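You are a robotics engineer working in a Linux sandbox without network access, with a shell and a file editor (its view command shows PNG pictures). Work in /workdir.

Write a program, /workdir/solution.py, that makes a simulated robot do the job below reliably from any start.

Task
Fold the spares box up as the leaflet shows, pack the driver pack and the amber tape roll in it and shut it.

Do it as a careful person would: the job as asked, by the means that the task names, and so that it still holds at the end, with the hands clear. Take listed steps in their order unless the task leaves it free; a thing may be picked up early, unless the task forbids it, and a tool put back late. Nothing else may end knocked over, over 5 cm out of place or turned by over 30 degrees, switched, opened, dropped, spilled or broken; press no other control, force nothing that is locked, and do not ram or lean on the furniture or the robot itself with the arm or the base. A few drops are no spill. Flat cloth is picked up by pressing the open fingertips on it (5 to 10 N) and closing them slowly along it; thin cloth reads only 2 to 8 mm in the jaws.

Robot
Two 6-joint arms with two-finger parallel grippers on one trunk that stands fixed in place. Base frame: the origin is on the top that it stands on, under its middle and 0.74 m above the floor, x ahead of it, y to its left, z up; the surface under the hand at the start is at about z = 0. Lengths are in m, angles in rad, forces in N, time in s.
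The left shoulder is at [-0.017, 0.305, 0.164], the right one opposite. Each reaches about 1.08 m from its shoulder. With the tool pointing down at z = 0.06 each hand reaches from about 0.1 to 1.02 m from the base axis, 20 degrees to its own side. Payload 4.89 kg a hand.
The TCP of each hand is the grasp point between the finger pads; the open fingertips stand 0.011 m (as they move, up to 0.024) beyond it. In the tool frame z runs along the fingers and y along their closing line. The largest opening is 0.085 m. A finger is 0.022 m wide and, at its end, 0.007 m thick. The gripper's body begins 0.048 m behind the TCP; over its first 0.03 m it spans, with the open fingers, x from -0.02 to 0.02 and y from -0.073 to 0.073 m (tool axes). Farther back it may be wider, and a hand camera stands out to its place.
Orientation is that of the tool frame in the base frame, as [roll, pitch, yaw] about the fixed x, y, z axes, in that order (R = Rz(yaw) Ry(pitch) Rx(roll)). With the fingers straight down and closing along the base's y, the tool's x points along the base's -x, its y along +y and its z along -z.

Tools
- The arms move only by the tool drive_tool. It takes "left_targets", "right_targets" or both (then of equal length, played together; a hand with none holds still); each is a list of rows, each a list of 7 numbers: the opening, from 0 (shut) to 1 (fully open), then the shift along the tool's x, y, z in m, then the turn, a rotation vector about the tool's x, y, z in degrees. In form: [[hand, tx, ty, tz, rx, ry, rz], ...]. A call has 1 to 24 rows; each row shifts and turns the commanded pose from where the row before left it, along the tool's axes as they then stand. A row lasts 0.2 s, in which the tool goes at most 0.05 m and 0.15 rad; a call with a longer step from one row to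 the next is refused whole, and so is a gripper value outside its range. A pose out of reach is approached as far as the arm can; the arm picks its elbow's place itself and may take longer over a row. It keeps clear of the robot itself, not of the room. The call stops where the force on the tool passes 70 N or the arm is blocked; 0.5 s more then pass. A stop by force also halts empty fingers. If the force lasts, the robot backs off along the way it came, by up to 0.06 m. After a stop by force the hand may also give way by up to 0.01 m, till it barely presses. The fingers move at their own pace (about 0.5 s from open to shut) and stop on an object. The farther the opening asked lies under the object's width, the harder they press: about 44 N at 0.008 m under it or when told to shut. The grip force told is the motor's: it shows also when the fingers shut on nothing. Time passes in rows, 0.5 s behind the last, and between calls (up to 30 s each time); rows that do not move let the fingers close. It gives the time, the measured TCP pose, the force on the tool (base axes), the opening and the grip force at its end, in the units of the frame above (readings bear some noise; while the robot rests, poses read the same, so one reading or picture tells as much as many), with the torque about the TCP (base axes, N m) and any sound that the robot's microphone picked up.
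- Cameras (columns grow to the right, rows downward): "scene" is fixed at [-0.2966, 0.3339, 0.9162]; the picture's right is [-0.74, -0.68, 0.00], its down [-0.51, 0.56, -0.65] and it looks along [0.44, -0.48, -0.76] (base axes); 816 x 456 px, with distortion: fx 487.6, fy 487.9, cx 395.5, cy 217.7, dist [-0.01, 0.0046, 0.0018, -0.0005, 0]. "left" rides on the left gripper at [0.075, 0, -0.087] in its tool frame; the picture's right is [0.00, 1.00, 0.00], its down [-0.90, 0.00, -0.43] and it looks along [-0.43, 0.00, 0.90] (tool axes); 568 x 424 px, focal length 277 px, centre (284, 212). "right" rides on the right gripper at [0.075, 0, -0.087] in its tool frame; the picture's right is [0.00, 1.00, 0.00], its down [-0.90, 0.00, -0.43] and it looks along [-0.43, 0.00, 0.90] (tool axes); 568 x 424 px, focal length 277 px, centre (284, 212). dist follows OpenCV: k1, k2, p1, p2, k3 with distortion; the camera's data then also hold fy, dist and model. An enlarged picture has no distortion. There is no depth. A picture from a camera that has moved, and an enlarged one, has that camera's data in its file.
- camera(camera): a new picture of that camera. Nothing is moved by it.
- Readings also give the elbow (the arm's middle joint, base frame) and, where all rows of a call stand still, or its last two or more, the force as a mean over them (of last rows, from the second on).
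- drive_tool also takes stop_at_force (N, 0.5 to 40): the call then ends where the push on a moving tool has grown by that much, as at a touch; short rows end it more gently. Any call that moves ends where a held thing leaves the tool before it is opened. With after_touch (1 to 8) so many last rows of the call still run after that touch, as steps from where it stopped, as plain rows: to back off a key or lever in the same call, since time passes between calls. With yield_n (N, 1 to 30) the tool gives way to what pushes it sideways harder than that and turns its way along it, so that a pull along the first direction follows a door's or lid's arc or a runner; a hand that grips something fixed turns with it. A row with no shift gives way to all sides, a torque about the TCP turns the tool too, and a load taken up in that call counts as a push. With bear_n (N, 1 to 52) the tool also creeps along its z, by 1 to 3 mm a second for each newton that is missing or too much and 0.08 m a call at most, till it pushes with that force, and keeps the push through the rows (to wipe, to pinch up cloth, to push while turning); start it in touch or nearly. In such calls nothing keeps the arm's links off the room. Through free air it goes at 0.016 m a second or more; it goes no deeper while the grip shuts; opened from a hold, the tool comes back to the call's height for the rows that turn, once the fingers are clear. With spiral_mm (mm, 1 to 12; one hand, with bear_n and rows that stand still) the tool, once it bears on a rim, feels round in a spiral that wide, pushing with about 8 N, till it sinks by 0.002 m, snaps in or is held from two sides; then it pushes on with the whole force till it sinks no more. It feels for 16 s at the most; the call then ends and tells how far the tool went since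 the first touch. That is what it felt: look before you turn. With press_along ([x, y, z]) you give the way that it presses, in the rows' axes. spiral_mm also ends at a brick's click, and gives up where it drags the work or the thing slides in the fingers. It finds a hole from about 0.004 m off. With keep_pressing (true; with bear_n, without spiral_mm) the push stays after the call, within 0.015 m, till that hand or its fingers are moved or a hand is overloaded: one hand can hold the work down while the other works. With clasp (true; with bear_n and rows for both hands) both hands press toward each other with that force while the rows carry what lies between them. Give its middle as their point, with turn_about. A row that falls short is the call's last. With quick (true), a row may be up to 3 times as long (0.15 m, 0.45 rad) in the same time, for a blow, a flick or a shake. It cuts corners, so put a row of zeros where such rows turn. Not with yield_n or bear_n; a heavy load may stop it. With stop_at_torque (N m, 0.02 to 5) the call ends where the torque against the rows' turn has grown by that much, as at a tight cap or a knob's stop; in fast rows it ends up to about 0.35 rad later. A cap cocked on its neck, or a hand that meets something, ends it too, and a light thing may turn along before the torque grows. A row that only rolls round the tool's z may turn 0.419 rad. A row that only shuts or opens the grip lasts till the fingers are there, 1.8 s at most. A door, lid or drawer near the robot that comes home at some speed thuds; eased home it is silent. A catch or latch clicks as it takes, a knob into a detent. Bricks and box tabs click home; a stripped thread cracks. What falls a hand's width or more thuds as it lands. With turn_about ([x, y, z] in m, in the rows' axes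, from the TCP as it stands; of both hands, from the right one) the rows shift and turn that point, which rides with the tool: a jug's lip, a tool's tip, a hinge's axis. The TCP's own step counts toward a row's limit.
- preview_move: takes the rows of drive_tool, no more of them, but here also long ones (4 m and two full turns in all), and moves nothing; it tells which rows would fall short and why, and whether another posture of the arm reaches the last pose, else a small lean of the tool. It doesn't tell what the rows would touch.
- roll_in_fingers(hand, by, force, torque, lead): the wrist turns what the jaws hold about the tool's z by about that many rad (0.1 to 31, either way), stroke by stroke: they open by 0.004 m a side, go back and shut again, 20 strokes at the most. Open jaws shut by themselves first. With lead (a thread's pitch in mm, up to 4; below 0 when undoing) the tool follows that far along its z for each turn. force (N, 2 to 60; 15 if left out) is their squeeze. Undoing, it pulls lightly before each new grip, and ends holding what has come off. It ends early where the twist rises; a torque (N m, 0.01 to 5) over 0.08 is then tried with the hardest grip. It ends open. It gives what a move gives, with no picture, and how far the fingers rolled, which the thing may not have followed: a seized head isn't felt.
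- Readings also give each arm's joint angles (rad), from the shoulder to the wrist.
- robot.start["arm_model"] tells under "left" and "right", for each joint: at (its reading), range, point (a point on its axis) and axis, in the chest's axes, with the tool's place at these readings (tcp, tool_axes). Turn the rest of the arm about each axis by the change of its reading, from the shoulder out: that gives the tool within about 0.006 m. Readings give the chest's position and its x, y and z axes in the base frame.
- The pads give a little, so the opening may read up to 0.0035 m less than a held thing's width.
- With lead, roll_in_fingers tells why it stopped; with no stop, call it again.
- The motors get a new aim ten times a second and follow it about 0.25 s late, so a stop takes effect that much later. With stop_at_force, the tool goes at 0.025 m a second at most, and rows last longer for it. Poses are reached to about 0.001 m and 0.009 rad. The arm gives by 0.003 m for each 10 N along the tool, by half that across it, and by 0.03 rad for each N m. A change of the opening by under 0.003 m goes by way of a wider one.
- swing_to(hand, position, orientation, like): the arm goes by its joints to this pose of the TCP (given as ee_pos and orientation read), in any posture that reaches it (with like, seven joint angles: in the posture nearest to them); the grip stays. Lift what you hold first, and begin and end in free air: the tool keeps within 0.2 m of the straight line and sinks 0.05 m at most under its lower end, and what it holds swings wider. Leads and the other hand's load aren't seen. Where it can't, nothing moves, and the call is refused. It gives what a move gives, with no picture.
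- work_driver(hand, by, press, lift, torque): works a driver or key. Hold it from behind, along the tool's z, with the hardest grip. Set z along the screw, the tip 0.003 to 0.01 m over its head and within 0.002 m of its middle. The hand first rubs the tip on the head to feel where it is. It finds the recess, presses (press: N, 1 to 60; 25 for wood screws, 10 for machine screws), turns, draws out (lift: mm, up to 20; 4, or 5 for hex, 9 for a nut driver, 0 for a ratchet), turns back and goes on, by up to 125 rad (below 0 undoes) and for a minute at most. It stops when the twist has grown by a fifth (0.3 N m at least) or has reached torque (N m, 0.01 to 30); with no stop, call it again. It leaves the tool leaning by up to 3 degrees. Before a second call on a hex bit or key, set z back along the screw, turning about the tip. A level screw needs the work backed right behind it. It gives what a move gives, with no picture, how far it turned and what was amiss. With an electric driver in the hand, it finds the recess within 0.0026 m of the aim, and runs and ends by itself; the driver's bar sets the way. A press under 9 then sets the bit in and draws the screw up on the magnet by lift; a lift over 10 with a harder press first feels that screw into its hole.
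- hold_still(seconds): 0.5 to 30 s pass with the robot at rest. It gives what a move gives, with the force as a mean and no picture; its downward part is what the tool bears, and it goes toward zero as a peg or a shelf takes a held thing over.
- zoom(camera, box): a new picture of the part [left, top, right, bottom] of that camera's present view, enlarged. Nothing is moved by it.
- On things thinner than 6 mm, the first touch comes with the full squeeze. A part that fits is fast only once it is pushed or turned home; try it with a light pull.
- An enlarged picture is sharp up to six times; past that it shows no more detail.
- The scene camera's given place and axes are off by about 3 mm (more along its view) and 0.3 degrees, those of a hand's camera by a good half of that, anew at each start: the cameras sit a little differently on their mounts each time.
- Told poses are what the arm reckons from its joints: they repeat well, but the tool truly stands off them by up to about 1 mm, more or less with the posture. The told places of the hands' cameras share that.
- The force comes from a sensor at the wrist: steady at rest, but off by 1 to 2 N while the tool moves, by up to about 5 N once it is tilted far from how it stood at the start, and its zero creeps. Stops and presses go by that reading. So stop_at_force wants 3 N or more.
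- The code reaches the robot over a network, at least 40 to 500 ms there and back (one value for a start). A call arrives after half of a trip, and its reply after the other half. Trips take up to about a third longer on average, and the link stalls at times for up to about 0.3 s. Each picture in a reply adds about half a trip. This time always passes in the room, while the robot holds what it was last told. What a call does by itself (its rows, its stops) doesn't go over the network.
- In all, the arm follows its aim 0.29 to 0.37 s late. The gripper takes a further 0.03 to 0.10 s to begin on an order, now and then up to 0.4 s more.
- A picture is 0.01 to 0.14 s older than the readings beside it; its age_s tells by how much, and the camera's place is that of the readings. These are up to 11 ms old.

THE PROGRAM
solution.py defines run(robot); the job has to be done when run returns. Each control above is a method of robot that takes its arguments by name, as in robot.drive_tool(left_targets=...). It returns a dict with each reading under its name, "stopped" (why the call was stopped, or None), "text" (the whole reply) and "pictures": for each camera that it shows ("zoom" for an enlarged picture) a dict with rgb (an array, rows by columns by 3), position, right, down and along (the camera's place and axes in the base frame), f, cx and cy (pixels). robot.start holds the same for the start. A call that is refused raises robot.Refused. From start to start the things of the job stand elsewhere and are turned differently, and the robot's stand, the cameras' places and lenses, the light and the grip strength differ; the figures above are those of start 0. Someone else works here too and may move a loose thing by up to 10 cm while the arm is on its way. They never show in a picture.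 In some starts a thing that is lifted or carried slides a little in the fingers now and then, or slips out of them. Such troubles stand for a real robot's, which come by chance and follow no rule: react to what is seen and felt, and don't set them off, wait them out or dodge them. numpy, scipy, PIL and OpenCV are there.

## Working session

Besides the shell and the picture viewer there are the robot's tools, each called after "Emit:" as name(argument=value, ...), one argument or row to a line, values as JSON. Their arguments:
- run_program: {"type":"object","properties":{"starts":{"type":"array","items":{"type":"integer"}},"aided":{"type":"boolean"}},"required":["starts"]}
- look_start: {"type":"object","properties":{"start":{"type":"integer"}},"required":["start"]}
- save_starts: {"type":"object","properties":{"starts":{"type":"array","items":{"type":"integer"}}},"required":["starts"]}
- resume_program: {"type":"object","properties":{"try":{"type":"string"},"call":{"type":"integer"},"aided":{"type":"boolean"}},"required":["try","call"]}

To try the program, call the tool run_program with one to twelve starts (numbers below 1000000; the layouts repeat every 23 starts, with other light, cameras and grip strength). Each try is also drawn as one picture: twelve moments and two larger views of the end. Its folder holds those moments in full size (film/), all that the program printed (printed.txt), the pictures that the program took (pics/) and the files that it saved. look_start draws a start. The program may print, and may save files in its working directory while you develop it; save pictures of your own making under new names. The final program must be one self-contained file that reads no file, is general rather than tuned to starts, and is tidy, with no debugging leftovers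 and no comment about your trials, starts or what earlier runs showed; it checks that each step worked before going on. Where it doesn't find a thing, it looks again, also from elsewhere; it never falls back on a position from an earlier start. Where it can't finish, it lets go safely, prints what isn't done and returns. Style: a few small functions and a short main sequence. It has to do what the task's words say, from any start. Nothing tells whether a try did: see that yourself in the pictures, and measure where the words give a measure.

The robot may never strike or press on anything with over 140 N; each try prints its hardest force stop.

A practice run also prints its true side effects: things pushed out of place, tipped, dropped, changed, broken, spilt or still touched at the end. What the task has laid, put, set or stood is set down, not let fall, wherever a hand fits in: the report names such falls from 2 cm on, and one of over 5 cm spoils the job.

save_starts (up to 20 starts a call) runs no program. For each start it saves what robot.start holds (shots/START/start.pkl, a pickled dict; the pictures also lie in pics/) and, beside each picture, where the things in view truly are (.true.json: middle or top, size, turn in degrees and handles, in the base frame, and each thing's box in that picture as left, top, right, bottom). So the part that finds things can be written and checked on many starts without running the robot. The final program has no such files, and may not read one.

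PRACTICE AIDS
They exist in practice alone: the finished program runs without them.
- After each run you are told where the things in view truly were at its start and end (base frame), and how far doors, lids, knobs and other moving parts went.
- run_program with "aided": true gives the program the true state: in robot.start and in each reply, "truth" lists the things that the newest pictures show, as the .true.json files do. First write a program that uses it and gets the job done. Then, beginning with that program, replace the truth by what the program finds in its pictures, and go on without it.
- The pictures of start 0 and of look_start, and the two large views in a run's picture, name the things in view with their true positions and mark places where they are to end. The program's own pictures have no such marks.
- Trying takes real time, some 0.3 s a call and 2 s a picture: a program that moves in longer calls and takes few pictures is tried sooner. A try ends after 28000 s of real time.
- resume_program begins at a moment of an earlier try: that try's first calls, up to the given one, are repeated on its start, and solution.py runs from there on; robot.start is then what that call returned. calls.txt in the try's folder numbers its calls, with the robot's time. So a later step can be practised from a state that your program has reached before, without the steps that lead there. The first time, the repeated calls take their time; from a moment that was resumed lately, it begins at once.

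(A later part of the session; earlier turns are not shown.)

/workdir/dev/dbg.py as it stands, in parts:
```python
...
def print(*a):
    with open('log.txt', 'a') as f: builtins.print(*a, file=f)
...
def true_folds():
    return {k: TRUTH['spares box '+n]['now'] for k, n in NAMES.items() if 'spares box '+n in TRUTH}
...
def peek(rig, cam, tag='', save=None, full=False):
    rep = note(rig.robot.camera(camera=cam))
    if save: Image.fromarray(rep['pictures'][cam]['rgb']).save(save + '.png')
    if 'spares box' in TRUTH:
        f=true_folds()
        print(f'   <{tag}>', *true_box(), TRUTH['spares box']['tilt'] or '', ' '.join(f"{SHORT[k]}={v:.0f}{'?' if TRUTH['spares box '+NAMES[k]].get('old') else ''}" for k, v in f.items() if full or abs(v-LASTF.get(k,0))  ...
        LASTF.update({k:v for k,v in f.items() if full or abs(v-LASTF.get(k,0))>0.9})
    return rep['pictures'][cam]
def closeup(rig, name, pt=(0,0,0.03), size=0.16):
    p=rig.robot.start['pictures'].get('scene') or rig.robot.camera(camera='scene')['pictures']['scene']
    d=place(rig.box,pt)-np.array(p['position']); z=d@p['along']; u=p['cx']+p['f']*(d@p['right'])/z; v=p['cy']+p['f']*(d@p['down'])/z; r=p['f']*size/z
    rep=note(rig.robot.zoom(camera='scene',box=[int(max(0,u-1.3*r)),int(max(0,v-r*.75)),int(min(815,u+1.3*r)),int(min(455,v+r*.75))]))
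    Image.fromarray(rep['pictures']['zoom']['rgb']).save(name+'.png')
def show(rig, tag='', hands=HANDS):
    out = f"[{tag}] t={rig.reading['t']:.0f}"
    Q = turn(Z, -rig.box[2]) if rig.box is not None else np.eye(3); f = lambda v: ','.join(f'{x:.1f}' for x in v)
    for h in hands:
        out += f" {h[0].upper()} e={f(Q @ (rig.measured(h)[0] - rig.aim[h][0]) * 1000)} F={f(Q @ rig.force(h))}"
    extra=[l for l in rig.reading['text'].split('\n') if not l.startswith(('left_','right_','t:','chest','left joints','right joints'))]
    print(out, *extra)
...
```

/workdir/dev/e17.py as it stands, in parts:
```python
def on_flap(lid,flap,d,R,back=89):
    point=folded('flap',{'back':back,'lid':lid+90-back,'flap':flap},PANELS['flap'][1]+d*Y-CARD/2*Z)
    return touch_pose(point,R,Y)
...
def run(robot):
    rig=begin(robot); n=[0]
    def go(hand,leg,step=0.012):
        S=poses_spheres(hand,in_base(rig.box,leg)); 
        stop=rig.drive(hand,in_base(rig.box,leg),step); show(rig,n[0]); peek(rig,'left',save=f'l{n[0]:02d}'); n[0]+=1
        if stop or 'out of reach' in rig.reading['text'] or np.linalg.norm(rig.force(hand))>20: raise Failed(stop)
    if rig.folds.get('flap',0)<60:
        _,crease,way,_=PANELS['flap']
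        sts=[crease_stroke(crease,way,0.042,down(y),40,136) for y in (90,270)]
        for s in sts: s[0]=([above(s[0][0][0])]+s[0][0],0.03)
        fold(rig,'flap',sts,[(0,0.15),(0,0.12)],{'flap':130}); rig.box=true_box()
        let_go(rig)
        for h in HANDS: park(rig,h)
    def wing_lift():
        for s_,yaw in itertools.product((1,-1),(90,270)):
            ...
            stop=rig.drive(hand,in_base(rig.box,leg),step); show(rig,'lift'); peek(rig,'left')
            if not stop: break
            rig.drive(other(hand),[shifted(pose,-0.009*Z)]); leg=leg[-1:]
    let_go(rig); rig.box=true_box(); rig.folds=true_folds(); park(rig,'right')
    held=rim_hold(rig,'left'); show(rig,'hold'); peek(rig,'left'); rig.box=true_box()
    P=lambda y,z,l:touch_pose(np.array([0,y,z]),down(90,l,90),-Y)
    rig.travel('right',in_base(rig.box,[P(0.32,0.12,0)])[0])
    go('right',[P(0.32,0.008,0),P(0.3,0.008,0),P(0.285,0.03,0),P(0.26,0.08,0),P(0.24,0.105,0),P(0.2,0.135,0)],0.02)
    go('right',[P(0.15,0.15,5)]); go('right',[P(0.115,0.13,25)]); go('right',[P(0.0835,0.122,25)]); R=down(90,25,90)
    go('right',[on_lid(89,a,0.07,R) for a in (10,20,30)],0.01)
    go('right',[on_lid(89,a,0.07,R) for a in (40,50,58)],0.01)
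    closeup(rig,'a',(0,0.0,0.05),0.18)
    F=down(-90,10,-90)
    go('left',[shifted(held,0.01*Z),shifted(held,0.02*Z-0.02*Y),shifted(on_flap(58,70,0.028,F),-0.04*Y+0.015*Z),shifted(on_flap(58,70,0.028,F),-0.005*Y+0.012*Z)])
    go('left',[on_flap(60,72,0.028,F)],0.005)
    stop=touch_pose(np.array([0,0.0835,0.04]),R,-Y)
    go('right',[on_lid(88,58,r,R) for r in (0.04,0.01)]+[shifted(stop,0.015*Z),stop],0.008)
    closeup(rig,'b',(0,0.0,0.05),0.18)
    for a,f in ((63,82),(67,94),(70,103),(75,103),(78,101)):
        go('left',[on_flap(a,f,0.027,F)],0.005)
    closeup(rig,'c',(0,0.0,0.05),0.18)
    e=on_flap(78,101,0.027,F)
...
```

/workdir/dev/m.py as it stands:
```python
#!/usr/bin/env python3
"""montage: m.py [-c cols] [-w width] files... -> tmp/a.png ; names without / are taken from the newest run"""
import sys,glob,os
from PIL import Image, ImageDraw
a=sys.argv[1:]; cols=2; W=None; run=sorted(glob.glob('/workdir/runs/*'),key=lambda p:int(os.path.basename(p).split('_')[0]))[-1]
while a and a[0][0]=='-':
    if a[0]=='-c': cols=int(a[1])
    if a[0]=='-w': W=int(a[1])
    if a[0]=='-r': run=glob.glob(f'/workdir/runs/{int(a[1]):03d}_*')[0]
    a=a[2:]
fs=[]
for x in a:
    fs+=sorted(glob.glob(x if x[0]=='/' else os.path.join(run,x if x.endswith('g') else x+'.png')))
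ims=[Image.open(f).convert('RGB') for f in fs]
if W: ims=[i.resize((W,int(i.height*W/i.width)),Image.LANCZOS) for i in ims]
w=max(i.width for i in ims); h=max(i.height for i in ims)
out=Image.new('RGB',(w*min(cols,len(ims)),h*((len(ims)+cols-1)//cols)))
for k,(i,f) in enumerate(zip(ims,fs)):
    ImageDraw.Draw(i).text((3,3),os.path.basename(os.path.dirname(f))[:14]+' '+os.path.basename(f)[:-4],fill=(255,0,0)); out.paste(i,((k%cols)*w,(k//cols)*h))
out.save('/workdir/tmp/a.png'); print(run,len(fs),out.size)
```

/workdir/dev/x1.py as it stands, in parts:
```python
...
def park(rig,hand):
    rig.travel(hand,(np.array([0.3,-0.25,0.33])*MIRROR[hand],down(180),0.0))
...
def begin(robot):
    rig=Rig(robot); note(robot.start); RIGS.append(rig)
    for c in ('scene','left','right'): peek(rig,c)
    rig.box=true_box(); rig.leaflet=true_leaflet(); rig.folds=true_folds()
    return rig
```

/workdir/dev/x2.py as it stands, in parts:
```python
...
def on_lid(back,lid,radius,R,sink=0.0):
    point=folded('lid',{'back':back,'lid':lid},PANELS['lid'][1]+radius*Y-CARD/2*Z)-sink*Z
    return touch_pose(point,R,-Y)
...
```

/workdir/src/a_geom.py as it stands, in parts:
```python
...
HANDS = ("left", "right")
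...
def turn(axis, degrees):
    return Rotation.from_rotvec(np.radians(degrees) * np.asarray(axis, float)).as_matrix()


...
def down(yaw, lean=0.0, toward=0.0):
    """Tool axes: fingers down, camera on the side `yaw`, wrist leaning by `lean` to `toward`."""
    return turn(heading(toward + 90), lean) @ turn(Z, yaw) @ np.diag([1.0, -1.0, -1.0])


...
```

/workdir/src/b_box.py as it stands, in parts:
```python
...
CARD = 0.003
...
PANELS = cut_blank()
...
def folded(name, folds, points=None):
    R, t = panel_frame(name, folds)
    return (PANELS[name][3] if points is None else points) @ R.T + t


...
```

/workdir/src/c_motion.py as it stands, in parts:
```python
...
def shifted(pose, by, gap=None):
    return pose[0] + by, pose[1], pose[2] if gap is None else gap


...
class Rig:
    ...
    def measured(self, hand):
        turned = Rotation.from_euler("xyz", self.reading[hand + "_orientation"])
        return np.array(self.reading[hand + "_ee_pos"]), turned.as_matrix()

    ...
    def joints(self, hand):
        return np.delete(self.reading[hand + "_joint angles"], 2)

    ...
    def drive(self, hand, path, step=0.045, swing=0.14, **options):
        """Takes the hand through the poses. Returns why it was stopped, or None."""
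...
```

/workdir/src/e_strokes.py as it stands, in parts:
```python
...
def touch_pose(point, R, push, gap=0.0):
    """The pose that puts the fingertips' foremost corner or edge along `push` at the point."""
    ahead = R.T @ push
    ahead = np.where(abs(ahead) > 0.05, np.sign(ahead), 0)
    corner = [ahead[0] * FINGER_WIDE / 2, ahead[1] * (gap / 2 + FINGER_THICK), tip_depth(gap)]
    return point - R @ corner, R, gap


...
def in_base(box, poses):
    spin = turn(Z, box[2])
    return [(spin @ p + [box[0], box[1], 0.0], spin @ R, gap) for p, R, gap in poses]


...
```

```bash
cd /workdir && ls runs/037_start4/film | head -20; python3 dev/m.py -c 2 -w 700 a l05 l06 film/$(ls runs/037_start4/film | tail -1); tail -5 runs/037_start4/calls.txt; cat runs/037_start4/printed.txt | head
```

```text
00_548s.png
01_548s.png
02_552s.png
03_552s.png
04_552s.png
05_583s.png
06_583s.png
07_598s.png
08_598s.png
09_598s.png
10_601s.png
11_601s.png
/workdir/runs/037_start4 4 (1400, 1044)
349 598.1 s camera
350 598.3 s zoom
351 599.7 s drive_tool
352 599.9 s camera
353 601.3 s hold_still
```

View /workdir/tmp/a.png

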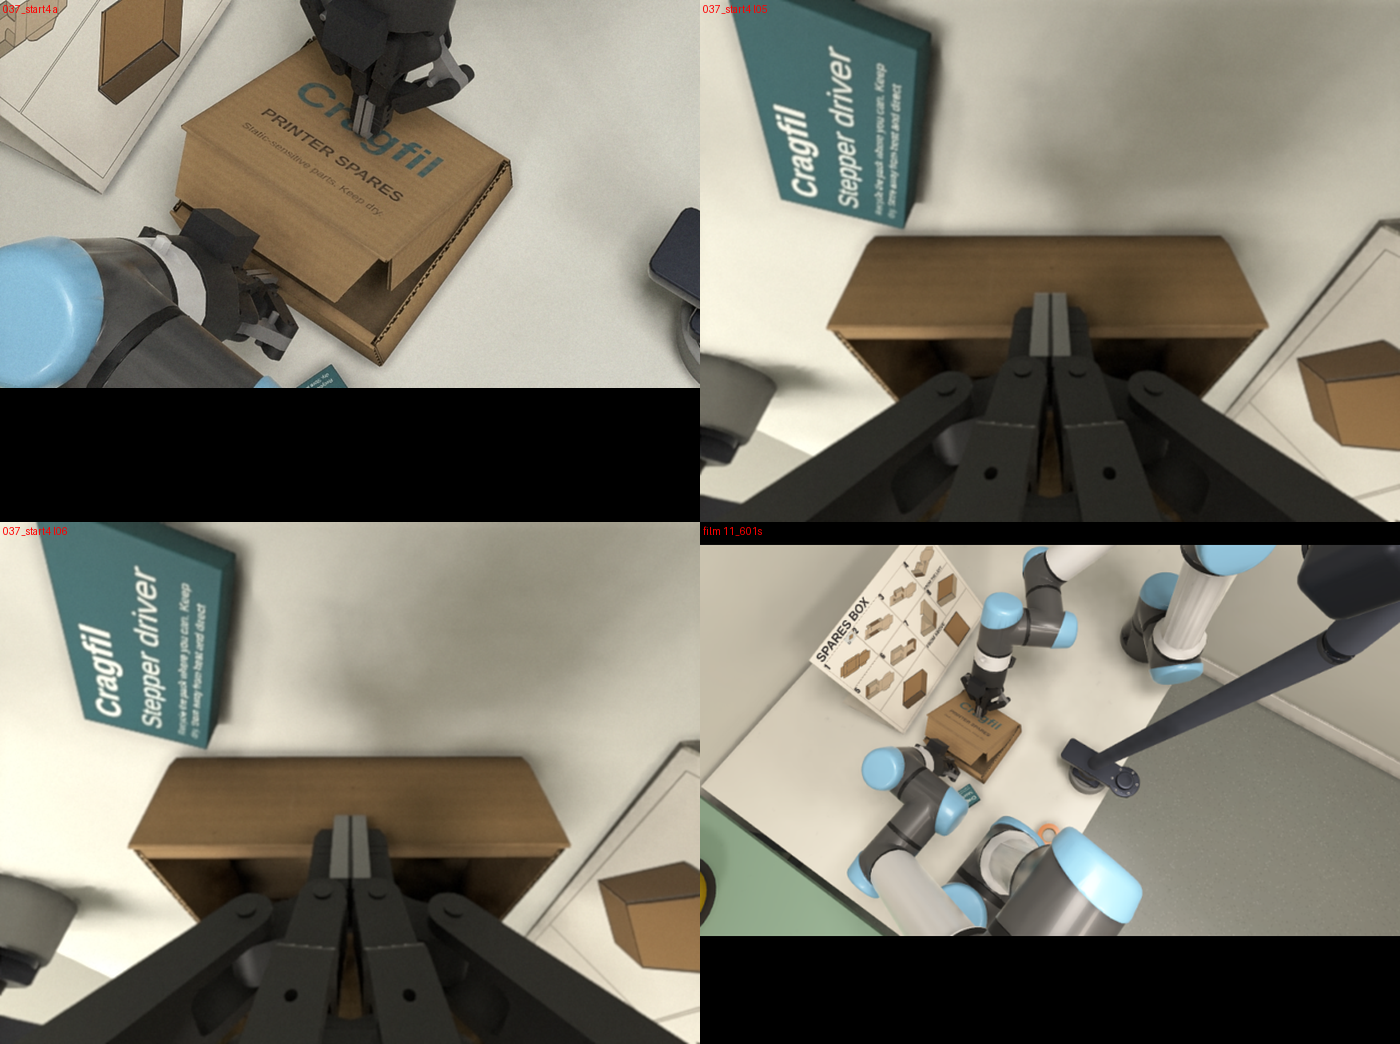

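```bash
cd /workdir && cat > dev/e18.py <<'EOF'
def run(robot):
    rig=begin(robot)
    for i in range(10):
        d=0.004*Z if i<5 else 0.003*Z+turn(Z,rig.box[2])@(-0.005*Y)
        stop=rig.drive('left',[shifted(rig.aim['left'],d,0.0)]); show(rig,i); print(rig.measured('left')[0],rig.reading['left_ft_torque'],rig.joints('left'))
        if stop: break
EOF
dev/b x1 x2 e18 zz; grep -h "stopped in row" runs/*/log.txt | cut -c1-400 | sed 's/.*stops so far/stops so far/' | sort | uniq -c | sort -rn | head -8
```

```text
      3    stopped: stopped in row 5 (left hand): the force on the tool changed by as much as was asked; the c
      2    stopped: stopped in row 4 (left hand): the force on the tool changed by as much as was asked; the c
      1 stops so far: 4, the hardest at 89 N stopped in row 6 (left hand): the force on the tool passed its limit at 82 N (the readings are from after the stop); the commanded pose is now the measured one
      1 stops so far: 3, the hardest at 89 N stopped in row 5 (left hand): the force on the tool passed its limit at 87 N (the readings are from after the stop); the commanded pose is now the measured one
      1 stops so far: 2, the hardest at 89 N stopped in row 5 (left hand): the force on the tool passed its limit at 89 N (the readings are from after the stop); the commanded pose is now the measured one
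      1 stops so far: 1, the hardest at 79 N stopped in row 2 (left hand): the force on the tool passed its limit at 79 N (the readings are from after the stop); the commanded pose is now the measured one
      1 stops so far: 1, the hardest at 71 N stopped in row 1 (right hand): the force on the tool passed its limit at 71 N (the readings are from after the stop); the commanded pose is now the measured one
      1 stops so far: 1, the hardest at 70 N stopped in row 3 (left hand): the force on the tool passed its limit at 70 N (the readings are from after the stop); the commanded pose is now the measured one
```

Emit:
resume_program(
  try="037_start4",
  call=350,
  aided=true,
)

```text
start 4: the program ran to its end; ended at 608 s after 13 calls; force stops 0; side effects: spares box lid is still touched; picture: runs/038_start4/film.png
truly, at the start (base frame, m): spares box middle [0.248, -0.04, 0.002], turned 160.0 degrees; spares box inside top [0.248, -0.042, 0.003], turned 160.0 degrees; amber tape roll middle [0.004, 0.179, 0.008], turned 50.0 degrees; box leaflet middle [0.564, -0.037, 0.133], turned -85.0 degrees; spares box left front ear middle [0.39, 0.022, 0.002], turned to -0.0 degrees (shut 90.0, open 0.0); spares box left side middle [0.354, -0.079, 0.002], turned to 0.0 degrees (shut 90.0, open 0.0); spares box left back ear middle [0.317, -0.179, 0.002], turned to 0.0 degrees (shut 90.0, open 0.0); spares box front wall middle [0.285, 0.06, 0.002], turned to -0.0 degrees (shut 90.0, open 0.0); spares box wall top middle [0.295, 0.087, 0.002], turned to -0.0 degrees (shut 90.0, open 0.0); spares box inner wall middle [0.305, 0.114, 0.002], turned to -0.0 degrees (shut 90.0, open 0.0); spares box left lid wing middle [0.271, -0.275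, 0.002], turned to 0.0 degrees (shut 90.0, open 0.0); spares box back wall middle [0.211, -0.141, 0.002], turned to -0.0 degrees (shut 90.0, open 0.0)
truly, at the end (base frame, m): spares box middle [0.29, 0.076, 0.002], turned 179.0 degrees; driver pack middle [0.224, 0.221, 0.009], turned 68.0 degrees; amber tape roll middle [0.004, 0.179, 0.008], turned 50.0 degrees; spares box lid middle [0.29, 0.057, 0.097], turned to 54.2 degrees (shut 90.0, open 0.0); spares box wall top middle [0.292, 0.155, 0.053], turned to 90.4 degrees (shut 90.0, open 0.0); spares box lid flap middle [0.291, 0.137, 0.13], turned to 68.5 degrees (shut 90.0, open 0.0); spares box front wall middle [0.292, 0.158, 0.027], turned to 89.4 degrees (shut 90.0, open 0.0); spares box inner wall middle [0.292, 0.151, 0.027], turned to 88.8 degrees (shut 90.0, open 0.0); spares box back wall middle [0.289, -0.005, 0.027], turned to 90.5 degrees (shut 90.0, open 0.0); spares box right lid wing middle [0.208, 0.073, 0.083], turned to 89.4 degrees (shut 90.0, open 0.0); spares box left lid wing middle [0.371, 0.07, 0.083], turned to 92.8 degrees (shut 90.0, open 0.0); spares box right front ear middle [0.234, 0.155, 0.027], turned to 89.6 degrees (shut 90.0, open 0.0); spares box right back ear middle [0.231, -0.001, 0.027], turned to 90.0 degrees (shut 90.0, open 0.0); spares box left back ear middle [0.347, -0.003, 0.027], turned to 90.3 degrees (shut 90.0, open 0.0); spares box right side middle [0.203, 0.078, 0.027], turned to 89.3 degrees (shut 90.0, open 0.0); spares box left side middle [0.377, 0.074, 0.027], turned to 89.3 degrees (shut 90.0, open 0.0)
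truly, parts that move: spares box left front ear turns from 90 (shut) to 0 (open) degrees: -0 at the start, -0 to -0 on the way, -0 at the end; spares box left side turns from 90 (shut) to 0 (open) degrees: 0 at the start, 0 to 89.4 on the way, 89.3 at the end; spares box left back ear turns from 90 (shut) to 0 (open) degrees: 0 at the start, 0 to 90.4 on the way, 90.3 at the end; spares box front wall turns from 90 (shut) to 0 (open) degrees: -0 at the start, -0 to 90.5 on the way, 89.4 at the end; spares box wall top turns from 90 (shut) to 0 (open) degrees: -0 at the start, -0 to 90.6 on the way, 90.4 at the end; spares box inner wall turns from 90 (shut) to 0 (open) degrees: -0 at the start, -0 to 88.8 on the way, 88.8 at the end; spares box left lid wing turns from 90 (shut) to 0 (open) degrees: 0 at the start, 0 to 92.8 on the way, 92.8 at the end; spares box back wall turns from 90 (shut) to 0 (open) degrees: -0 at the start, -0.1 to 90.5 on the way, 90.5 at the end
```

```bash
cd /workdir && dev/l | cut -c1-170
```

```text
## /workdir/runs/038_start4
   <> 0.29 0.076 179.0  S+=89 FE+=90 BE-=90 BE+=90 FR=90 RIM=90 IN=89 BK=90 LID=54 W-=93 W+=89 FL=69
   <> 0.29 0.076 179.0  S-=89
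   <> 0.29 0.076 179.0  
[0] t=600 L e=-0.0,0.2,-3.7 F=-2.9,-5.8,10.9 R e=-0.0,0.1,0.0 F=0.4,1.7,4.7
[0.2928 0.1719 0.0727] [-0.24, 0.13, -0.05] [ 0.096 -0.316  2.663  2.386  1.189 -1.482]
[1] t=601 L e=0.9,1.1,-6.9 F=-2.8,-2.1,1.3 R e=-0.1,0.2,-0.1 F=-0.1,2.5,4.2
[0.2919 0.171  0.0735] [-0.14, 0.13, -0.04] [ 0.103 -0.319  2.66   2.381  1.192 -1.475]
[2] t=602 L e=0.9,1.2,-7.8 F=-1.0,-0.5,-1.8 R e=-0.1,-0.0,0.0 F=0.2,1.0,4.0
[0.2919 0.1709 0.0766] [-0.15, 0.16, -0.07] [ 0.103 -0.328  2.655  2.361  1.192 -1.475]
[3] t=603 L e=1.0,1.0,-7.8 F=-1.1,-0.7,-1.6 R e=-0.1,-0.0,0.0 F=0.2,1.3,4.5
[0.2918 0.1711 0.0806] [-0.15, 0.19, -0.08] [ 0.103 -0.342  2.648  2.34   1.192 -1.475]
[4] t=604 L e=1.0,1.1,-7.7 F=-0.9,-0.4,-1.9 R e=-0.1,-0.0,0.0 F=-0.0,0.9,4.6
[0.2918 0.171  0.0847] [-0.14, 0.16, -0.07] [ 0.103 -0.356  2.641  2.32   1.192 -1.475]
[5] t=605 L e=1.6,0.9,-7.5 F=-1.5,-0.4,-1.4 R e=-0.2,-0.0,0.0 F=0.1,0.9,4.6
[0.2913 0.1762 0.0879] [-0.11, 0.24, -0.12] [ 0.082 -0.382  2.641  2.285  1.19  -1.497]
[6] t=606 L e=1.2,0.7,-7.6 F=-1.2,-0.2,-1.9 R e=-0.2,-0.0,0.0 F=-0.1,0.8,4.4
[0.2918 0.1814 0.0908] [-0.12, 0.18, -0.09] [ 0.061 -0.405  2.637  2.253  1.189 -1.52 ]
[7] t=606 L e=1.8,1.4,-7.6 F=-1.0,-0.0,-1.7 R e=-0.1,-0.0,0.0 F=-0.4,1.4,4.3
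[0.2912 0.1857 0.0938] [-0.09, 0.16, -0.08] [ 0.044 -0.428  2.637  2.22   1.189 -1.539]
[8] t=608 L e=1.4,1.4,-7.4 F=-1.3,-0.0,-1.6 R e=-0.1,-0.0,0.0 F=-0.5,1.1,4.3
[0.2917 0.1907 0.097 ] [-0.07, 0.2, -0.09] [ 0.023 -0.449  2.634  2.189  1.189 -1.562]
[9] t=608 L e=1.1,1.1,-7.3 F=-1.1,-0.0,-1.5 R e=-0.1,-0.0,0.0 F=-0.3,1.4,4.2
[0.2921 0.196  0.1001] [-0.06, 0.18, -0.09] [ 0.    -0.469  2.63   2.154  1.189 -1.587]
```

```bash
cd /workdir && python3 - <<'EOF'
s=open('/workdir/dev/e17.py').read()
a=s.index("    if rig.folds.get('flap',0)<60:"); b=s.index("    F=down(-90,10,-90)")
s=s[:a]+"""    R=down(90,25,90)
    rig.aim['left']=shifted(rig.aim['left'],0*Z,0.0); rig.aim['right']=in_base(rig.box,[on_lid(89,58,0.07,R)])[0]
"""+s[b:].replace("shifted(held,0.01*Z),shifted(held,0.02*Z-0.02*Y),","").replace("on_flap(58,70","on_flap(54,68")
open('/workdir/dev/e18.py','w').write(s)
EOF
dev/b x1 x2 e18 zz; tail -1 runs/038_start4/calls.txt
```

```text
363 608.4 s drive_tool
```

Emit:
resume_program(
  try="038_start4",
  call=363,
  aided=true,
)

```text
start 4: the program ran to its end; ended at 674 s after 47 calls; force stops 0; side effects: none; picture: runs/039_start4/film.png
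truly, at the start (base frame, m): spares box middle [0.248, -0.04, 0.002], turned 160.0 degrees; spares box inside top [0.248, -0.042, 0.003], turned 160.0 degrees; amber tape roll middle [0.004, 0.179, 0.008], turned 50.0 degrees; box leaflet middle [0.564, -0.037, 0.133], turned -85.0 degrees; spares box left front ear middle [0.39, 0.022, 0.002], turned to -0.0 degrees (shut 90.0, open 0.0); spares box left side middle [0.354, -0.079, 0.002], turned to 0.0 degrees (shut 90.0, open 0.0); spares box left back ear middle [0.317, -0.179, 0.002], turned to 0.0 degrees (shut 90.0, open 0.0); spares box front wall middle [0.285, 0.06, 0.002], turned to -0.0 degrees (shut 90.0, open 0.0); spares box wall top middle [0.295, 0.087, 0.002], turned to -0.0 degrees (shut 90.0, open 0.0); spares box inner wall middle [0.305, 0.114, 0.002], turned to -0.0 degrees (shut 90.0, open 0.0); spares box left lid wing middle [0.271, -0.275, 0.002], turned to 0.0 degrees (shut 90.0, open 0.0); spares box back wall middle [0.211, -0.141, 0.002], turned to -0.0 degrees (shut 90.0, open 0.0)
truly, at the end (base frame, m): spares box middle [0.29, 0.104, 0.002], turned 179.0 degrees; driver pack middle [0.222, 0.229, 0.009], turned 69.0 degrees; spares box inside top [0.29, 0.102, 0.003], turned 179.0 degrees; amber tape roll middle [0.004, 0.179, 0.008], turned 50.0 degrees; spares box lid flap middle [0.289, -0.01, 0.202], turned to 69.3 degrees (shut 90.0, open 0.0); spares box wall top middle [0.291, 0.182, 0.053], turned to 90.3 degrees (shut 90.0, open 0.0); spares box front wall middle [0.291, 0.185, 0.027], turned to 89.4 degrees (shut 90.0, open 0.0); spares box inner wall middle [0.291, 0.178, 0.027], turned to 88.9 degrees (shut 90.0, open 0.0); spares box lid middle [0.289, -0.02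, 0.116], turned to 34.7 degrees (shut 90.0, open 0.0); spares box right front ear middle [0.234, 0.183, 0.027], turned to 89.6 degrees (shut 90.0, open 0.0); spares box left lid wing middle [0.37, -0.002, 0.122], turned to 92.7 degrees (shut 90.0, open 0.0); spares box right lid wing middle [0.207, 0.0, 0.122], turned to 89.4 degrees (shut 90.0, open 0.0); spares box left side middle [0.377, 0.103, 0.027], turned to 89.3 degrees (shut 90.0, open 0.0); spares box right side middle [0.203, 0.104, 0.027], turned to 89.3 degrees (shut 90.0, open 0.0); spares box left back ear middle [0.348, 0.025, 0.027], turned to 90.3 degrees (shut 90.0, open 0.0); spares box right back ear middle [0.231, 0.026, 0.027], turned to 89.8 degrees (shut 90.0, open 0.0)
truly, parts that move: spares box left front ear turns from 90 (shut) to 0 (open) degrees: -0 at the start, -0 to -0 on the way, -0 at the end; spares box left side turns from 90 (shut) to 0 (open) degrees: 0 at the start, 0 to 89.4 on the way, 89.3 at the end; spares box left back ear turns from 90 (shut) to 0 (open) degrees: 0 at the start, 0 to 90.3 on the way, 90.3 at the end; spares box front wall turns from 90 (shut) to 0 (open) degrees: -0 at the start, -0 to 90.5 on the way, 89.4 at the end; spares box wall top turns from 90 (shut) to 0 (open) degrees: -0 at the start, -0 to 90.5 on the way, 90.3 at the end; spares box inner wall turns from 90 (shut) to 0 (open) degrees: -0 at the start, -0 to 88.9 on the way, 88.9 at the end; spares box left lid wing turns from 90 (shut) to 0 (open) degrees: 0 at the start, 0 to 92.8 on the way, 92.7 at the end; spares box back wall turns from 90 (shut) to 0 (open) degrees: -0 at the start, -0 to 90.5 on the way, 48.8 at the end
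```

```bash
cd /workdir && dev/l | cut -c1-170| grep -v "^left_\|^right_\|^chest"; python3 dev/m.py -c 2 -w 600 b c z
```

```text
## /workdir/runs/039_start4
   <> 0.29 0.076 179.0  S-=89 S+=89 BE-=90 FR=89 RIM=90 BK=90 LID=54 W-=93 W+=89 FL=68
   <> 0.29 0.076 179.0  BE+=90
   <> 0.29 0.076 179.0  
[0] t=612 L e=0.6,0.6,-0.1 F=-0.7,-0.5,-1.3 R e=1.4,2.7,0.9 F=0.1,0.8,4.1
   <> 0.29 0.076 179.0  
[1] t=614 L e=-0.3,-0.2,0.1 F=-1.2,-0.4,-0.8 R e=1.4,2.6,0.6 F=0.5,0.6,2.9
   <> 0.29 0.076 179.0  LID=57 FL=79
[2] t=617 L e=-0.2,-0.2,0.2 F=-1.3,-0.5,-0.1 R e=2.2,2.3,0.6 F=0.4,0.7,2.8
   <> 0.29 0.076 179.0  
[3] t=620 L e=0.3,-0.3,-0.3 F=-1.3,-1.1,0.0 R e=2.1,2.3,0.8 F=0.1,1.3,2.5
   <> 0.29 0.074 179.0  FE+=90 LID=60 FL=85
[4] t=621 L e=0.2,-0.5,0.1 F=-0.8,-1.6,0.4 R e=2.1,2.4,0.9 F=-0.2,1.8,3.0
   <> 0.29 0.073 179.0  IN=89 LID=64 FL=94
[5] t=623 L e=0.4,-0.7,0.7 F=-1.4,-2.0,0.3 R e=2.1,2.5,0.9 F=-0.0,1.7,2.3
   <> 0.29 0.073 179.0  LID=66 FL=100
[6] t=625 L e=0.1,-0.2,-0.4 F=-1.0,-1.3,0.0 R e=2.1,2.4,0.9 F=0.4,1.7,3.2
   <> 0.29 0.073 179.0  LID=69 FL=101
[7] t=626 L e=0.1,0.5,0.4 F=-0.8,-0.2,-0.9 R e=2.1,2.2,0.8 F=-0.0,0.8,2.7
   <> 0.29 0.103 179.0  BK=54 LID=35 FL=69
[8] t=629 L e=0.5,0.3,-0.4 F=-0.9,0.1,-0.5 R e=2.1,2.3,0.8 F=-0.2,1.1,2.8
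   <> 0.29 0.103 179.0  
[9] t=631 L e=0.5,-0.2,-0.5 F=-0.8,-0.8,-1.5 R e=2.1,2.3,0.8 F=0.2,1.0,2.4
   <> 0.29 0.103 179.0  
[10] t=634 L e=-0.0,-0.5,-0.2 F=-0.8,-0.7,-0.5 R e=2.1,2.3,0.8 F=0.4,1.1,2.6
   <> 0.29 0.104 179.0  
[11] t=636 L e=0.1,-0.5,-0.4 F=-0.9,-0.4,-0.9 R e=2.1,2.3,0.8 F=0.3,1.0,3.1
   <> 0.29 0.104 179.0  BK=54
[12] t=637 L e=-0.1,-0.7,0.1 F=-1.0,-0.9,-0.6 R e=2.1,2.3,0.8 F=0.1,1.1,3.0
   <> 0.29 0.104 179.0  
[13] t=639 L e=-0.2,-0.6,-0.7 F=-0.6,-0.6,-0.9 R e=2.1,2.3,0.8 F=0.2,0.8,3.0
   <> 0.29 0.104 179.0  
[14] t=641 L e=-0.4,-0.8,-0.8 F=-0.8,-0.6,-1.4 R e=2.1,2.3,0.8 F=0.5,0.9,2.7
   <> 0.29 0.104 179.0  
[15] t=645 L e=-0.4,-0.7,-0.8 F=-0.7,-0.3,-0.9 R e=1.4,2.0,0.7 F=-0.2,0.7,2.6
   <> 0.29 0.104 179.0  BK=49
   <> 0.29 0.104 179.0  S-=89 S+=89 FE+=90? BE-=90 BE+=90 FR=89 RIM=90 IN=89 BK=49 LID=35 W-=93 W+=89 FL=69
   <> 0.29 0.104 179.0  S-=89 S+=89 FE+=90 BE-=90 BE+=90 FR=89 RIM=90 IN=89 BK=49? LID=35 W-=93 W+=89 FL=69
/workdir/runs/039_start4 3 (1200, 666)
```

```bash
cd /workdir && python3 - <<'EOF'
s=open('/workdir/dev/e18.py').read()
b=s.index("    F=down(-90,10,-90)")
s=s[:b]+"""    F=down(-90,15,-90)
    G=lambda y,z:touch_pose(np.array([0,y,z]),F,Y)
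    go('left',[G(-0.11,0.085)])
    go('right',[on_lid(89,a,0.07,R) for a in (62,66)],0.005)
    for y,z in ((-0.088,0.085),(-0.078,0.078),(-0.07,0.074),(-0.064,0.072)): go('left',[G(y,z)],0.005)
    closeup(rig,'b',(0,0.0,0.05),0.18)
    for a,y in ((72,-0.066),(77,-0.069),(82,-0.071),(86,-0.073)):
        go('right',[on_lid(89,a,0.07,R)],0.004); go('left',[G(y,0.07)])
    closeup(rig,'c',(0,0.0,0.05),0.18)
    go('left',[G(-0.09,0.07),G(-0.09,0.11)])
    top=lambda a:touch_pose(folded('lid',{'back':90,'lid':a},PANELS['lid'][1]+0.14*Y-CARD/2*Z),F,-Z)
    for L in ((68,82),(88,),(91,),(93,)): go('left',[top(a) for a in L],0.008)
    go('right',[on_lid(89,40,0.07,R)],0.01)
    go('left',[top(60)],0.004)
    rig.holder=None; rig.folds=true_folds()
    rig.reading=robot.hold_still(seconds=20); peek(rig,'left',full=True)
    for h in HANDS: park(rig,h)
    closeup(rig,'z',(0,0.0,0.02),0.18); peek(rig,'left',full=True)
"""
open('/workdir/dev/e18.py','w').write(s)
EOF
dev/b x1 x2 e18 zz
```

```text
(no output)
```

Emit:
resume_program(
  try="038_start4",
  call=363,
  aided=true,
)

```text
start 4: the program ran to its end; ended at 630 s after 32 calls; force stops 0; side effects: spares box lid is still touched; spares box flap is still touched; picture: runs/040_start4/film.png
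truly, at the start (base frame, m): spares box middle [0.248, -0.04, 0.002], turned 160.0 degrees; spares box inside top [0.248, -0.042, 0.003], turned 160.0 degrees; amber tape roll middle [0.004, 0.179, 0.008], turned 50.0 degrees; box leaflet middle [0.564, -0.037, 0.133], turned -85.0 degrees; spares box left front ear middle [0.39, 0.022, 0.002], turned to -0.0 degrees (shut 90.0, open 0.0); spares box left side middle [0.354, -0.079, 0.002], turned to 0.0 degrees (shut 90.0, open 0.0); spares box left back ear middle [0.317, -0.179, 0.002], turned to 0.0 degrees (shut 90.0, open 0.0); spares box front wall middle [0.285, 0.06, 0.002], turned to -0.0 degrees (shut 90.0, open 0.0); spares box wall top middle [0.295, 0.087, 0.002], turned to -0.0 degrees (shut 90.0, open 0.0); spares box inner wall middle [0.305, 0.114, 0.002], turned to -0.0 degrees (shut 90.0, open 0.0); spares box left lid wing middle [0.271, -0.275, 0.002], turned to 0.0 degrees (shut 90.0, open 0.0); spares box back wall middle [0.211, -0.141, 0.002], turned to -0.0 degrees (shut 90.0, open 0.0)
truly, at the end (base frame, m): spares box middle [0.291, 0.078, 0.001], turned 179.0 degrees; driver pack middle [0.224, 0.221, 0.009], turned 68.0 degrees; amber tape roll middle [0.004, 0.179, 0.008], turned 50.0 degrees; spares box wall top middle [0.293, 0.157, 0.053], turned to 90.3 degrees (shut 90.0, open 0.0); spares box lid middle [0.291, 0.073, 0.063], turned to 81.6 degrees (shut 90.0, open 0.0); spares box lid flap middle [0.292, 0.146, 0.053], turned to 104.0 degrees (shut 90.0, open 0.0); spares box front wall middle [0.293, 0.16, 0.027], turned to 89.4 degrees (shut 90.0, open 0.0); spares box inner wall middle [0.292, 0.153, 0.027], turned to 88.9 degrees (shut 90.0, open 0.0); spares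 box back wall middle [0.29, -0.003, 0.027], turned to 90.5 degrees (shut 90.0, open 0.0); spares box right front ear middle [0.235, 0.158, 0.027], turned to 89.6 degrees (shut 90.0, open 0.0); spares box right back ear middle [0.231, 0.001, 0.027], turned to 90.0 degrees (shut 90.0, open 0.0); spares box right lid wing middle [0.209, 0.08, 0.044], turned to 89.4 degrees (shut 90.0, open 0.0); spares box left lid wing middle [0.372, 0.077, 0.044], turned to 92.7 degrees (shut 90.0, open 0.0); spares box right side middle [0.204, 0.08, 0.027], turned to 89.3 degrees (shut 90.0, open 0.0); spares box left side middle [0.378, 0.077, 0.027], turned to 89.3 degrees (shut 90.0, open 0.0); box leaflet middle [0.564, -0.037, 0.133], turned -85.0 degrees
truly, parts that move: spares box left front ear turns from 90 (shut) to 0 (open) degrees: -0 at the start, -0 to -0 on the way, -0 at the end; spares box left side turns from 90 (shut) to 0 (open) degrees: 0 at the start, 0 to 89.3 on the way, 89.3 at the end; spares box left back ear turns from 90 (shut) to 0 (open) degrees: 0 at the start, 0 to 90.3 on the way, 90.3 at the end; spares box front wall turns from 90 (shut) to 0 (open) degrees: -0 at the start, -0 to 89.4 on the way, 89.4 at the end; spares box wall top turns from 90 (shut) to 0 (open) degrees: -0 at the start, -0 to 90.4 on the way, 90.3 at the end; spares box inner wall turns from 90 (shut) to 0 (open) degrees: -0 at the start, -0 to 88.9 on the way, 88.9 at the end; spares box left lid wing turns from 90 (shut) to 0 (open) degrees: 0 at the start, 0 to 92.8 on the way, 92.7 at the end; spares box back wall turns from 90 (shut) to 0 (open) degrees: -0 at the start, -0 to 90.5 on the way, 90.5 at the end
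```

```bash
cd /workdir && dev/l | cut -c1-170| grep -v "^left_\|^right_\|^chest"; python3 dev/m.py -c 2 -w 600 b c z
```

```text
## /workdir/runs/040_start4
   <> 0.29 0.076 179.0  S-=89 S+=89 BE-=90 BE+=90 FR=89 RIM=90 BK=90 LID=54 W-=93 W+=89 FL=68
   <> 0.29 0.076 179.0  
   <> 0.29 0.076 179.0  
[0] t=610 L e=0.1,-0.4,-0.4 F=-1.2,-0.4,-1.4 R e=1.4,2.7,1.0 F=-0.1,1.2,4.3
   <> 0.29 0.076 179.0  
[1] t=612 L e=0.3,-0.2,-0.5 F=-1.3,-1.0,-1.1 R e=1.1,2.4,1.0 F=0.3,0.7,4.8
   <> 0.291 0.077 179.0  LID=62
[2] t=614 L e=0.0,-0.1,-0.4 F=-1.2,-0.8,-1.2 R e=1.2,2.4,1.0 F=-0.0,1.1,4.8
   <> 0.291 0.077 179.0  
[3] t=615 L e=-0.2,-0.2,-0.3 F=-0.4,-1.6,-0.7 R e=1.2,2.7,1.4 F=0.4,2.4,6.1
   <> 0.291 0.077 179.0  FL=82
[4] t=617 L e=0.2,-0.2,0.2 F=-1.9,-2.4,-0.8 R e=1.2,3.1,1.7 F=0.7,2.3,6.5
   <> 0.291 0.077 179.0  FL=94
[5] t=618 L e=0.0,-0.5,-0.6 F=-1.3,-2.0,-0.8 R e=1.2,3.0,1.6 F=0.2,2.4,5.9
   <> 0.291 0.077 179.0  FL=103
[6] t=620 L e=0.0,-0.6,-0.7 F=-0.9,-2.3,-0.7 R e=1.1,3.1,2.5 F=0.4,2.1,8.2
   <> 0.291 0.078 179.0  FE+=90 IN=89 LID=68 FL=111
[7] t=622 L e=-0.4,-0.3,0.4 F=-0.5,-1.8,-1.1 R e=1.1,3.0,2.1 F=0.6,1.5,7.3
   <> 0.291 0.078 179.0  FL=109
[8] t=623 L e=-0.2,-0.6,0.0 F=-1.2,-3.2,-0.6 R e=1.0,3.1,3.7 F=0.4,3.4,11.4
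   <> 0.291 0.078 179.0  LID=74 FL=112
[9] t=624 L e=-0.1,0.0,-0.2 F=-1.0,-2.4,-1.1 R e=0.9,3.0,3.1 F=-0.2,3.0,9.5
   <> 0.291 0.078 179.0  LID=75 FL=107
[10] t=626 L e=0.0,-0.6,-0.9 F=-1.2,-4.4,-1.4 R e=1.0,3.6,6.7 F=1.2,7.5,16.2
   <> 0.291 0.078 179.0  LID=78 FL=112
[11] t=627 L e=0.1,-1.2,-0.8 F=-1.1,-4.2,-1.3 R e=0.9,3.3,5.4 F=0.9,4.4,15.6
   <> 0.291 0.078 179.0  LID=80 FL=105
[12] t=629 L e=0.2,-1.8,-1.7 F=-1.1,-7.7,-0.8 R e=0.9,3.7,8.5 F=2.8,10.0,24.0
   <> 0.291 0.078 179.0  LID=82
Traceback (most recent call last):
  File "solution.py", line 689, in run
    try: _run(robot)
         ~~~~^^^^^^^
  File "solution.py", line 675, in run
    go('right',[on_lid(89,a,0.07,R)],0.004); go('left',[G(y,0.07)])
    ~~^^^^^^^^^^^^^^^^^^^^^^^^^^^^^^^^^^^^^
  File "solution.py", line 665, in go
    if stop or 'out of reach' in rig.reading['text'] or np.linalg.norm(rig.force(hand))>20: raise Failed(stop)
                                                                                            ^^^^^^^^^^^^^^^^^^
<run_path>.Failed: None

t: 628.6
right joints allow a turn about the tool's z of: [3.84, -2.094]
left aim [0.2915 0.1636 0.0897] [ 0.2359 -0.3091  2.5756  2.3245  1.3154 -1.3449]
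right aim [0.2894 0.0432 0.0765] [ 0.6887  0.1809  2.3243  2.799   1.2434 -0.8158]
/workdir/runs/040_start4 1 (600, 333)
```

```bash
cd /workdir && python3 - <<'EOF'
s=open('/workdir/dev/e18.py').read()
a=s.index("    for y,z in ((-0.088"); b=s.index("    top=lambda")
s=s[:a]+"""    go('left',[G(y,z) for y,z in ((-0.088,0.085),(-0.078,0.078),(-0.069,0.07),(-0.069,0.059))],0.005)
    closeup(rig,'b',(0,0.0,0.05),0.18)
    for a in (72,77,81,84): go('right',[on_lid(89,a,0.07,R)],0.004)
    closeup(rig,'c',(0,0.0,0.05),0.18)
    go('left',[G(-0.09,0.06),G(-0.09,0.11)])
"""+s[b:]
s=s.replace("F=down(-90,15,-90)","F=down(-90,5,-90)")
open('/workdir/dev/e18.py','w').write(s)
EOF
dev/b x1 x2 e18 zz
```

```text
(no output)
```

Emit:
resume_program(
  try="038_start4",
  call=363,
  aided=true,
)

```text
start 4: the program ran to its end; ended at 624 s after 20 calls; force stops 0; side effects: spares box lid is still touched; spares box flap is still touched; picture: runs/041_start4/film.png
truly, at the start (base frame, m): spares box middle [0.248, -0.04, 0.002], turned 160.0 degrees; spares box inside top [0.248, -0.042, 0.003], turned 160.0 degrees; amber tape roll middle [0.004, 0.179, 0.008], turned 50.0 degrees; box leaflet middle [0.564, -0.037, 0.133], turned -85.0 degrees; spares box left front ear middle [0.39, 0.022, 0.002], turned to -0.0 degrees (shut 90.0, open 0.0); spares box left side middle [0.354, -0.079, 0.002], turned to 0.0 degrees (shut 90.0, open 0.0); spares box left back ear middle [0.317, -0.179, 0.002], turned to 0.0 degrees (shut 90.0, open 0.0); spares box front wall middle [0.285, 0.06, 0.002], turned to -0.0 degrees (shut 90.0, open 0.0); spares box wall top middle [0.295, 0.087, 0.002], turned to -0.0 degrees (shut 90.0, open 0.0);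 spares box inner wall middle [0.305, 0.114, 0.002], turned to -0.0 degrees (shut 90.0, open 0.0); spares box left lid wing middle [0.271, -0.275, 0.002], turned to 0.0 degrees (shut 90.0, open 0.0); spares box back wall middle [0.211, -0.141, 0.002], turned to -0.0 degrees (shut 90.0, open 0.0)
truly, at the end (base frame, m): spares box middle [0.291, 0.077, 0.001], turned 179.0 degrees; driver pack middle [0.224, 0.221, 0.009], turned 68.0 degrees; amber tape roll middle [0.004, 0.179, 0.008], turned 50.0 degrees; spares box wall top middle [0.292, 0.156, 0.053], turned to 90.4 degrees (shut 90.0, open 0.0); spares box lid flap middle [0.292, 0.145, 0.055], turned to 103.9 degrees (shut 90.0, open 0.0); spares box lid middle [0.291, 0.071, 0.064], turned to 81.4 degrees (shut 90.0, open 0.0); spares box front wall middle [0.292, 0.159, 0.027], turned to 89.4 degrees (shut 90.0, open 0.0); spares box inner wall middle [0.292, 0.152, 0.027], turned to 88.8 degrees (shut 90.0, open 0.0); spares box back wall middle [0.29, -0.004, 0.027], turned to 89.7 degrees (shut 90.0, open 0.0); spares box right front ear middle [0.235, 0.157, 0.027], turned to 89.6 degrees (shut 90.0, open 0.0); spares box right back ear middle [0.231, 0.0, 0.027], turned to 90.0 degrees (shut 90.0, open 0.0); spares box right lid wing middle [0.209, 0.079, 0.045], turned to 89.4 degrees (shut 90.0, open 0.0); spares box left lid wing middle [0.372, 0.076, 0.045], turned to 92.7 degrees (shut 90.0, open 0.0); spares box right side middle [0.204, 0.079, 0.027], turned to 89.3 degrees (shut 90.0, open 0.0); spares box left side middle [0.378, 0.076, 0.027], turned to 89.3 degrees (shut 90.0, open 0.0); box leaflet middle [0.564, -0.037, 0.133], turned -85.0 degrees
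truly, parts that move: spares box left front ear turns from 90 (shut) to 0 (open) degrees: -0 at the start, -0 to -0 on the way, -0 at the end; spares box left side turns from 90 (shut) to 0 (open) degrees: 0 at the start, 0 to 89.3 on the way, 89.3 at the end; spares box left back ear turns from 90 (shut) to 0 (open) degrees: 0 at the start, 0 to 90.3 on the way, 90.3 at the end; spares box front wall turns from 90 (shut) to 0 (open) degrees: -0 at the start, -0 to 89.4 on the way, 89.4 at the end; spares box wall top turns from 90 (shut) to 0 (open) degrees: -0 at the start, -0 to 90.4 on the way, 90.4 at the end; spares box inner wall turns from 90 (shut) to 0 (open) degrees: -0 at the start, -0 to 88.8 on the way, 88.8 at the end; spares box left lid wing turns from 90 (shut) to 0 (open) degrees: 0 at the start, 0 to 92.8 on the way, 92.7 at the end; spares box back wall turns from 90 (shut) to 0 (open) degrees: -0 at the start, -0 to 90.5 on the way, 89.7 at the end
```

```bash
cd /workdir && dev/l | cut -c1-170| grep -v "^left_\|^right_\|^chest"; python3 dev/m.py -c 2 -w 600 b c z
```

```text
## /workdir/runs/041_start4
   <> 0.29 0.076 179.0  S-=89 S+=89 BE-=90 BE+=90 FR=89 RIM=90 BK=90 LID=54 W-=93 W+=89 FL=68
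   <> 0.29 0.076 179.0  
   <> 0.29 0.076 179.0  
[0] t=610 L e=-0.2,0.4,0.2 F=-0.9,-0.6,-1.1 R e=1.4,2.7,1.0 F=0.1,1.1,4.5
   <> 0.29 0.076 179.0  
[1] t=612 L e=-0.1,0.5,0.1 F=-0.4,-0.5,-0.9 R e=0.9,2.5,0.8 F=0.1,1.3,4.6
   <> 0.291 0.077 179.0  LID=62
[2] t=616 L e=-0.1,-0.3,0.1 F=-0.7,-1.5,-0.1 R e=1.1,2.7,0.6 F=0.3,2.0,4.0
   <> 0.29 0.077 179.0  FL=97
[3] t=618 L e=-0.2,-0.3,0.0 F=-1.0,-1.8,-0.2 R e=1.0,2.8,2.3 F=0.2,3.2,7.9
   <> 0.291 0.077 179.0  FE+=90 IN=89 LID=68 FL=103
[4] t=619 L e=-0.2,-0.4,0.0 F=-0.9,-2.8,-0.3 R e=1.1,2.4,2.5 F=-0.6,3.4,8.2
   <> 0.291 0.077 179.0  LID=76 FL=105
[5] t=621 L e=-0.1,-1.2,-0.7 F=-0.5,-4.4,0.1 R e=0.9,2.8,4.6 F=1.3,4.5,13.2
   <> 0.291 0.077 179.0  LID=79
[6] t=622 L e=0.1,-1.2,-1.5 F=-0.8,-7.9,-0.5 R e=0.9,3.9,6.9 F=1.9,7.6,18.9
   <> 0.291 0.077 179.0  LID=81 FL=104
Traceback (most recent call last):
  File "solution.py", line 688, in run
    try: _run(robot)
         ~~~~^^^^^^^
  File "solution.py", line 674, in run
    for a in (72,77,81,84): go('right',[on_lid(89,a,0.07,R)],0.004)
                            ~~^^^^^^^^^^^^^^^^^^^^^^^^^^^^^^^^^^^^^
  File "solution.py", line 665, in go
    if stop or 'out of reach' in rig.reading['text'] or np.linalg.norm(rig.force(hand))>20: raise Failed(stop)
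                                                                                            ^^^^^^^^^^^^^^^^^^
<run_path>.Failed: None

t: 622.1
right joints allow a turn about the tool's z of: [3.84, -2.094]
left aim [0.2914 0.158  0.0813] [ 0.3923 -0.2039  2.5035  2.3316  1.4896 -1.1946]
right aim [0.2894 0.0429 0.0789] [ 0.6881  0.174   2.3229  2.7905  1.2433 -0.8164]
/workdir/runs/041_start4 1 (600, 333)
```

```bash
cd /workdir && sed -i "s/for a in (72,77,81,84): go/for a in (72,79): go/; s/force(hand))>20/force(hand))>35/" dev/e18.py && dev/b x1 x2 e18 zz
```

```text
(no output)
```

Emit:
resume_program(
  try="038_start4",
  call=363,
  aided=true,
)

```text
start 4: the program ran to its end; ended at 667 s after 39 calls; force stops 0; side effects: none; picture: runs/042_start4/film.png
truly, at the start (base frame, m): spares box middle [0.248, -0.04, 0.002], turned 160.0 degrees; spares box inside top [0.248, -0.042, 0.003], turned 160.0 degrees; amber tape roll middle [0.004, 0.179, 0.008], turned 50.0 degrees; box leaflet middle [0.564, -0.037, 0.133], turned -85.0 degrees; spares box left front ear middle [0.39, 0.022, 0.002], turned to -0.0 degrees (shut 90.0, open 0.0); spares box left side middle [0.354, -0.079, 0.002], turned to 0.0 degrees (shut 90.0, open 0.0); spares box left back ear middle [0.317, -0.179, 0.002], turned to 0.0 degrees (shut 90.0, open 0.0); spares box front wall middle [0.285, 0.06, 0.002], turned to -0.0 degrees (shut 90.0, open 0.0); spares box wall top middle [0.295, 0.087, 0.002], turned to -0.0 degrees (shut 90.0, open 0.0); spares box inner wall middle [0.305, 0.114, 0.002], turned to -0.0 degrees (shut 90.0, open 0.0); spares box left lid wing middle [0.271, -0.275, 0.002], turned to 0.0 degrees (shut 90.0, open 0.0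); spares box back wall middle [0.211, -0.141, 0.002], turned to -0.0 degrees (shut 90.0, open 0.0)
truly, at the end (base frame, m): spares box middle [0.29, 0.077, 0.002], turned 179.0 degrees; driver pack middle [0.224, 0.221, 0.009], turned 68.0 degrees; spares box inside top [0.29, 0.076, 0.003], turned 179.0 degrees; amber tape roll middle [0.004, 0.179, 0.008], turned 50.0 degrees; spares box wall top middle [0.292, 0.156, 0.053], turned to 90.3 degrees (shut 90.0, open 0.0); spares box front wall middle [0.292, 0.159, 0.027], turned to 89.4 degrees (shut 90.0, open 0.0); spares box inner wall middle [0.292, 0.152, 0.027], turned to 88.9 degrees (shut 90.0, open 0.0); spares box lid flap middle [0.292, 0.148, 0.026], turned to 85.5 degrees (shut 90.0, open 0.0); spares box right front ear middle [0.234, 0.157, 0.027], turned to 89.6 degrees (shut 90.0, open 0.0); spares box lid middle [0.29, 0.07, 0.05], turned to 94.2 degrees (shut 90.0, open 0.0); spares box left lid wing middle [0.371, 0.071, 0.03], turned to 92.7 degrees (shut 90.0, open 0.0); spares box left side middle [0.377, 0.076, 0.027], turned to 89.6 degrees (shut 90.0, open 0.0); spares box right lid wing middle [0.208, 0.074, 0.03], turned to 89.4 degrees (shut 90.0, open 0.0); spares box right side middle [0.204, 0.079, 0.027], turned to 89.6 degrees (shut 90.0, open 0.0); spares box back wall middle [0.289, -0.005, 0.027], turned to 87.7 degrees (shut 90.0, open 0.0); spares box right back ear middle [0.231, 0.0, 0.027], turned to 89.6 degrees (shut 90.0, open 0.0)
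truly, parts that move: spares box left front ear turns from 90 (shut) to 0 (open) degrees: -0 at the start, -0 to -0 on the way, -0 at the end; spares box left side turns from 90 (shut) to 0 (open) degrees: 0 at the start, 0 to 89.6 on the way, 89.6 at the end; spares box left back ear turns from 90 (shut) to 0 (open) degrees: 0 at the start, 0 to 90.3 on the way, 90.3 at the end; spares box front wall turns from 90 (shut) to 0 (open) degrees: -0 at the start, -0 to 89.4 on the way, 89.4 at the end; spares box wall top turns from 90 (shut) to 0 (open) degrees: -0 at the start, -0 to 90.4 on the way, 90.3 at the end; spares box inner wall turns from 90 (shut) to 0 (open) degrees: -0 at the start, -0 to 88.9 on the way, 88.9 at the end; spares box left lid wing turns from 90 (shut) to 0 (open) degrees: 0 at the start, 0 to 92.8 on the way, 92.7 at the end; spares box back wall turns from 90 (shut) to 0 (open) degrees: -0 at the start, -0 to 90.5 on the way, 87.7 at the end
```

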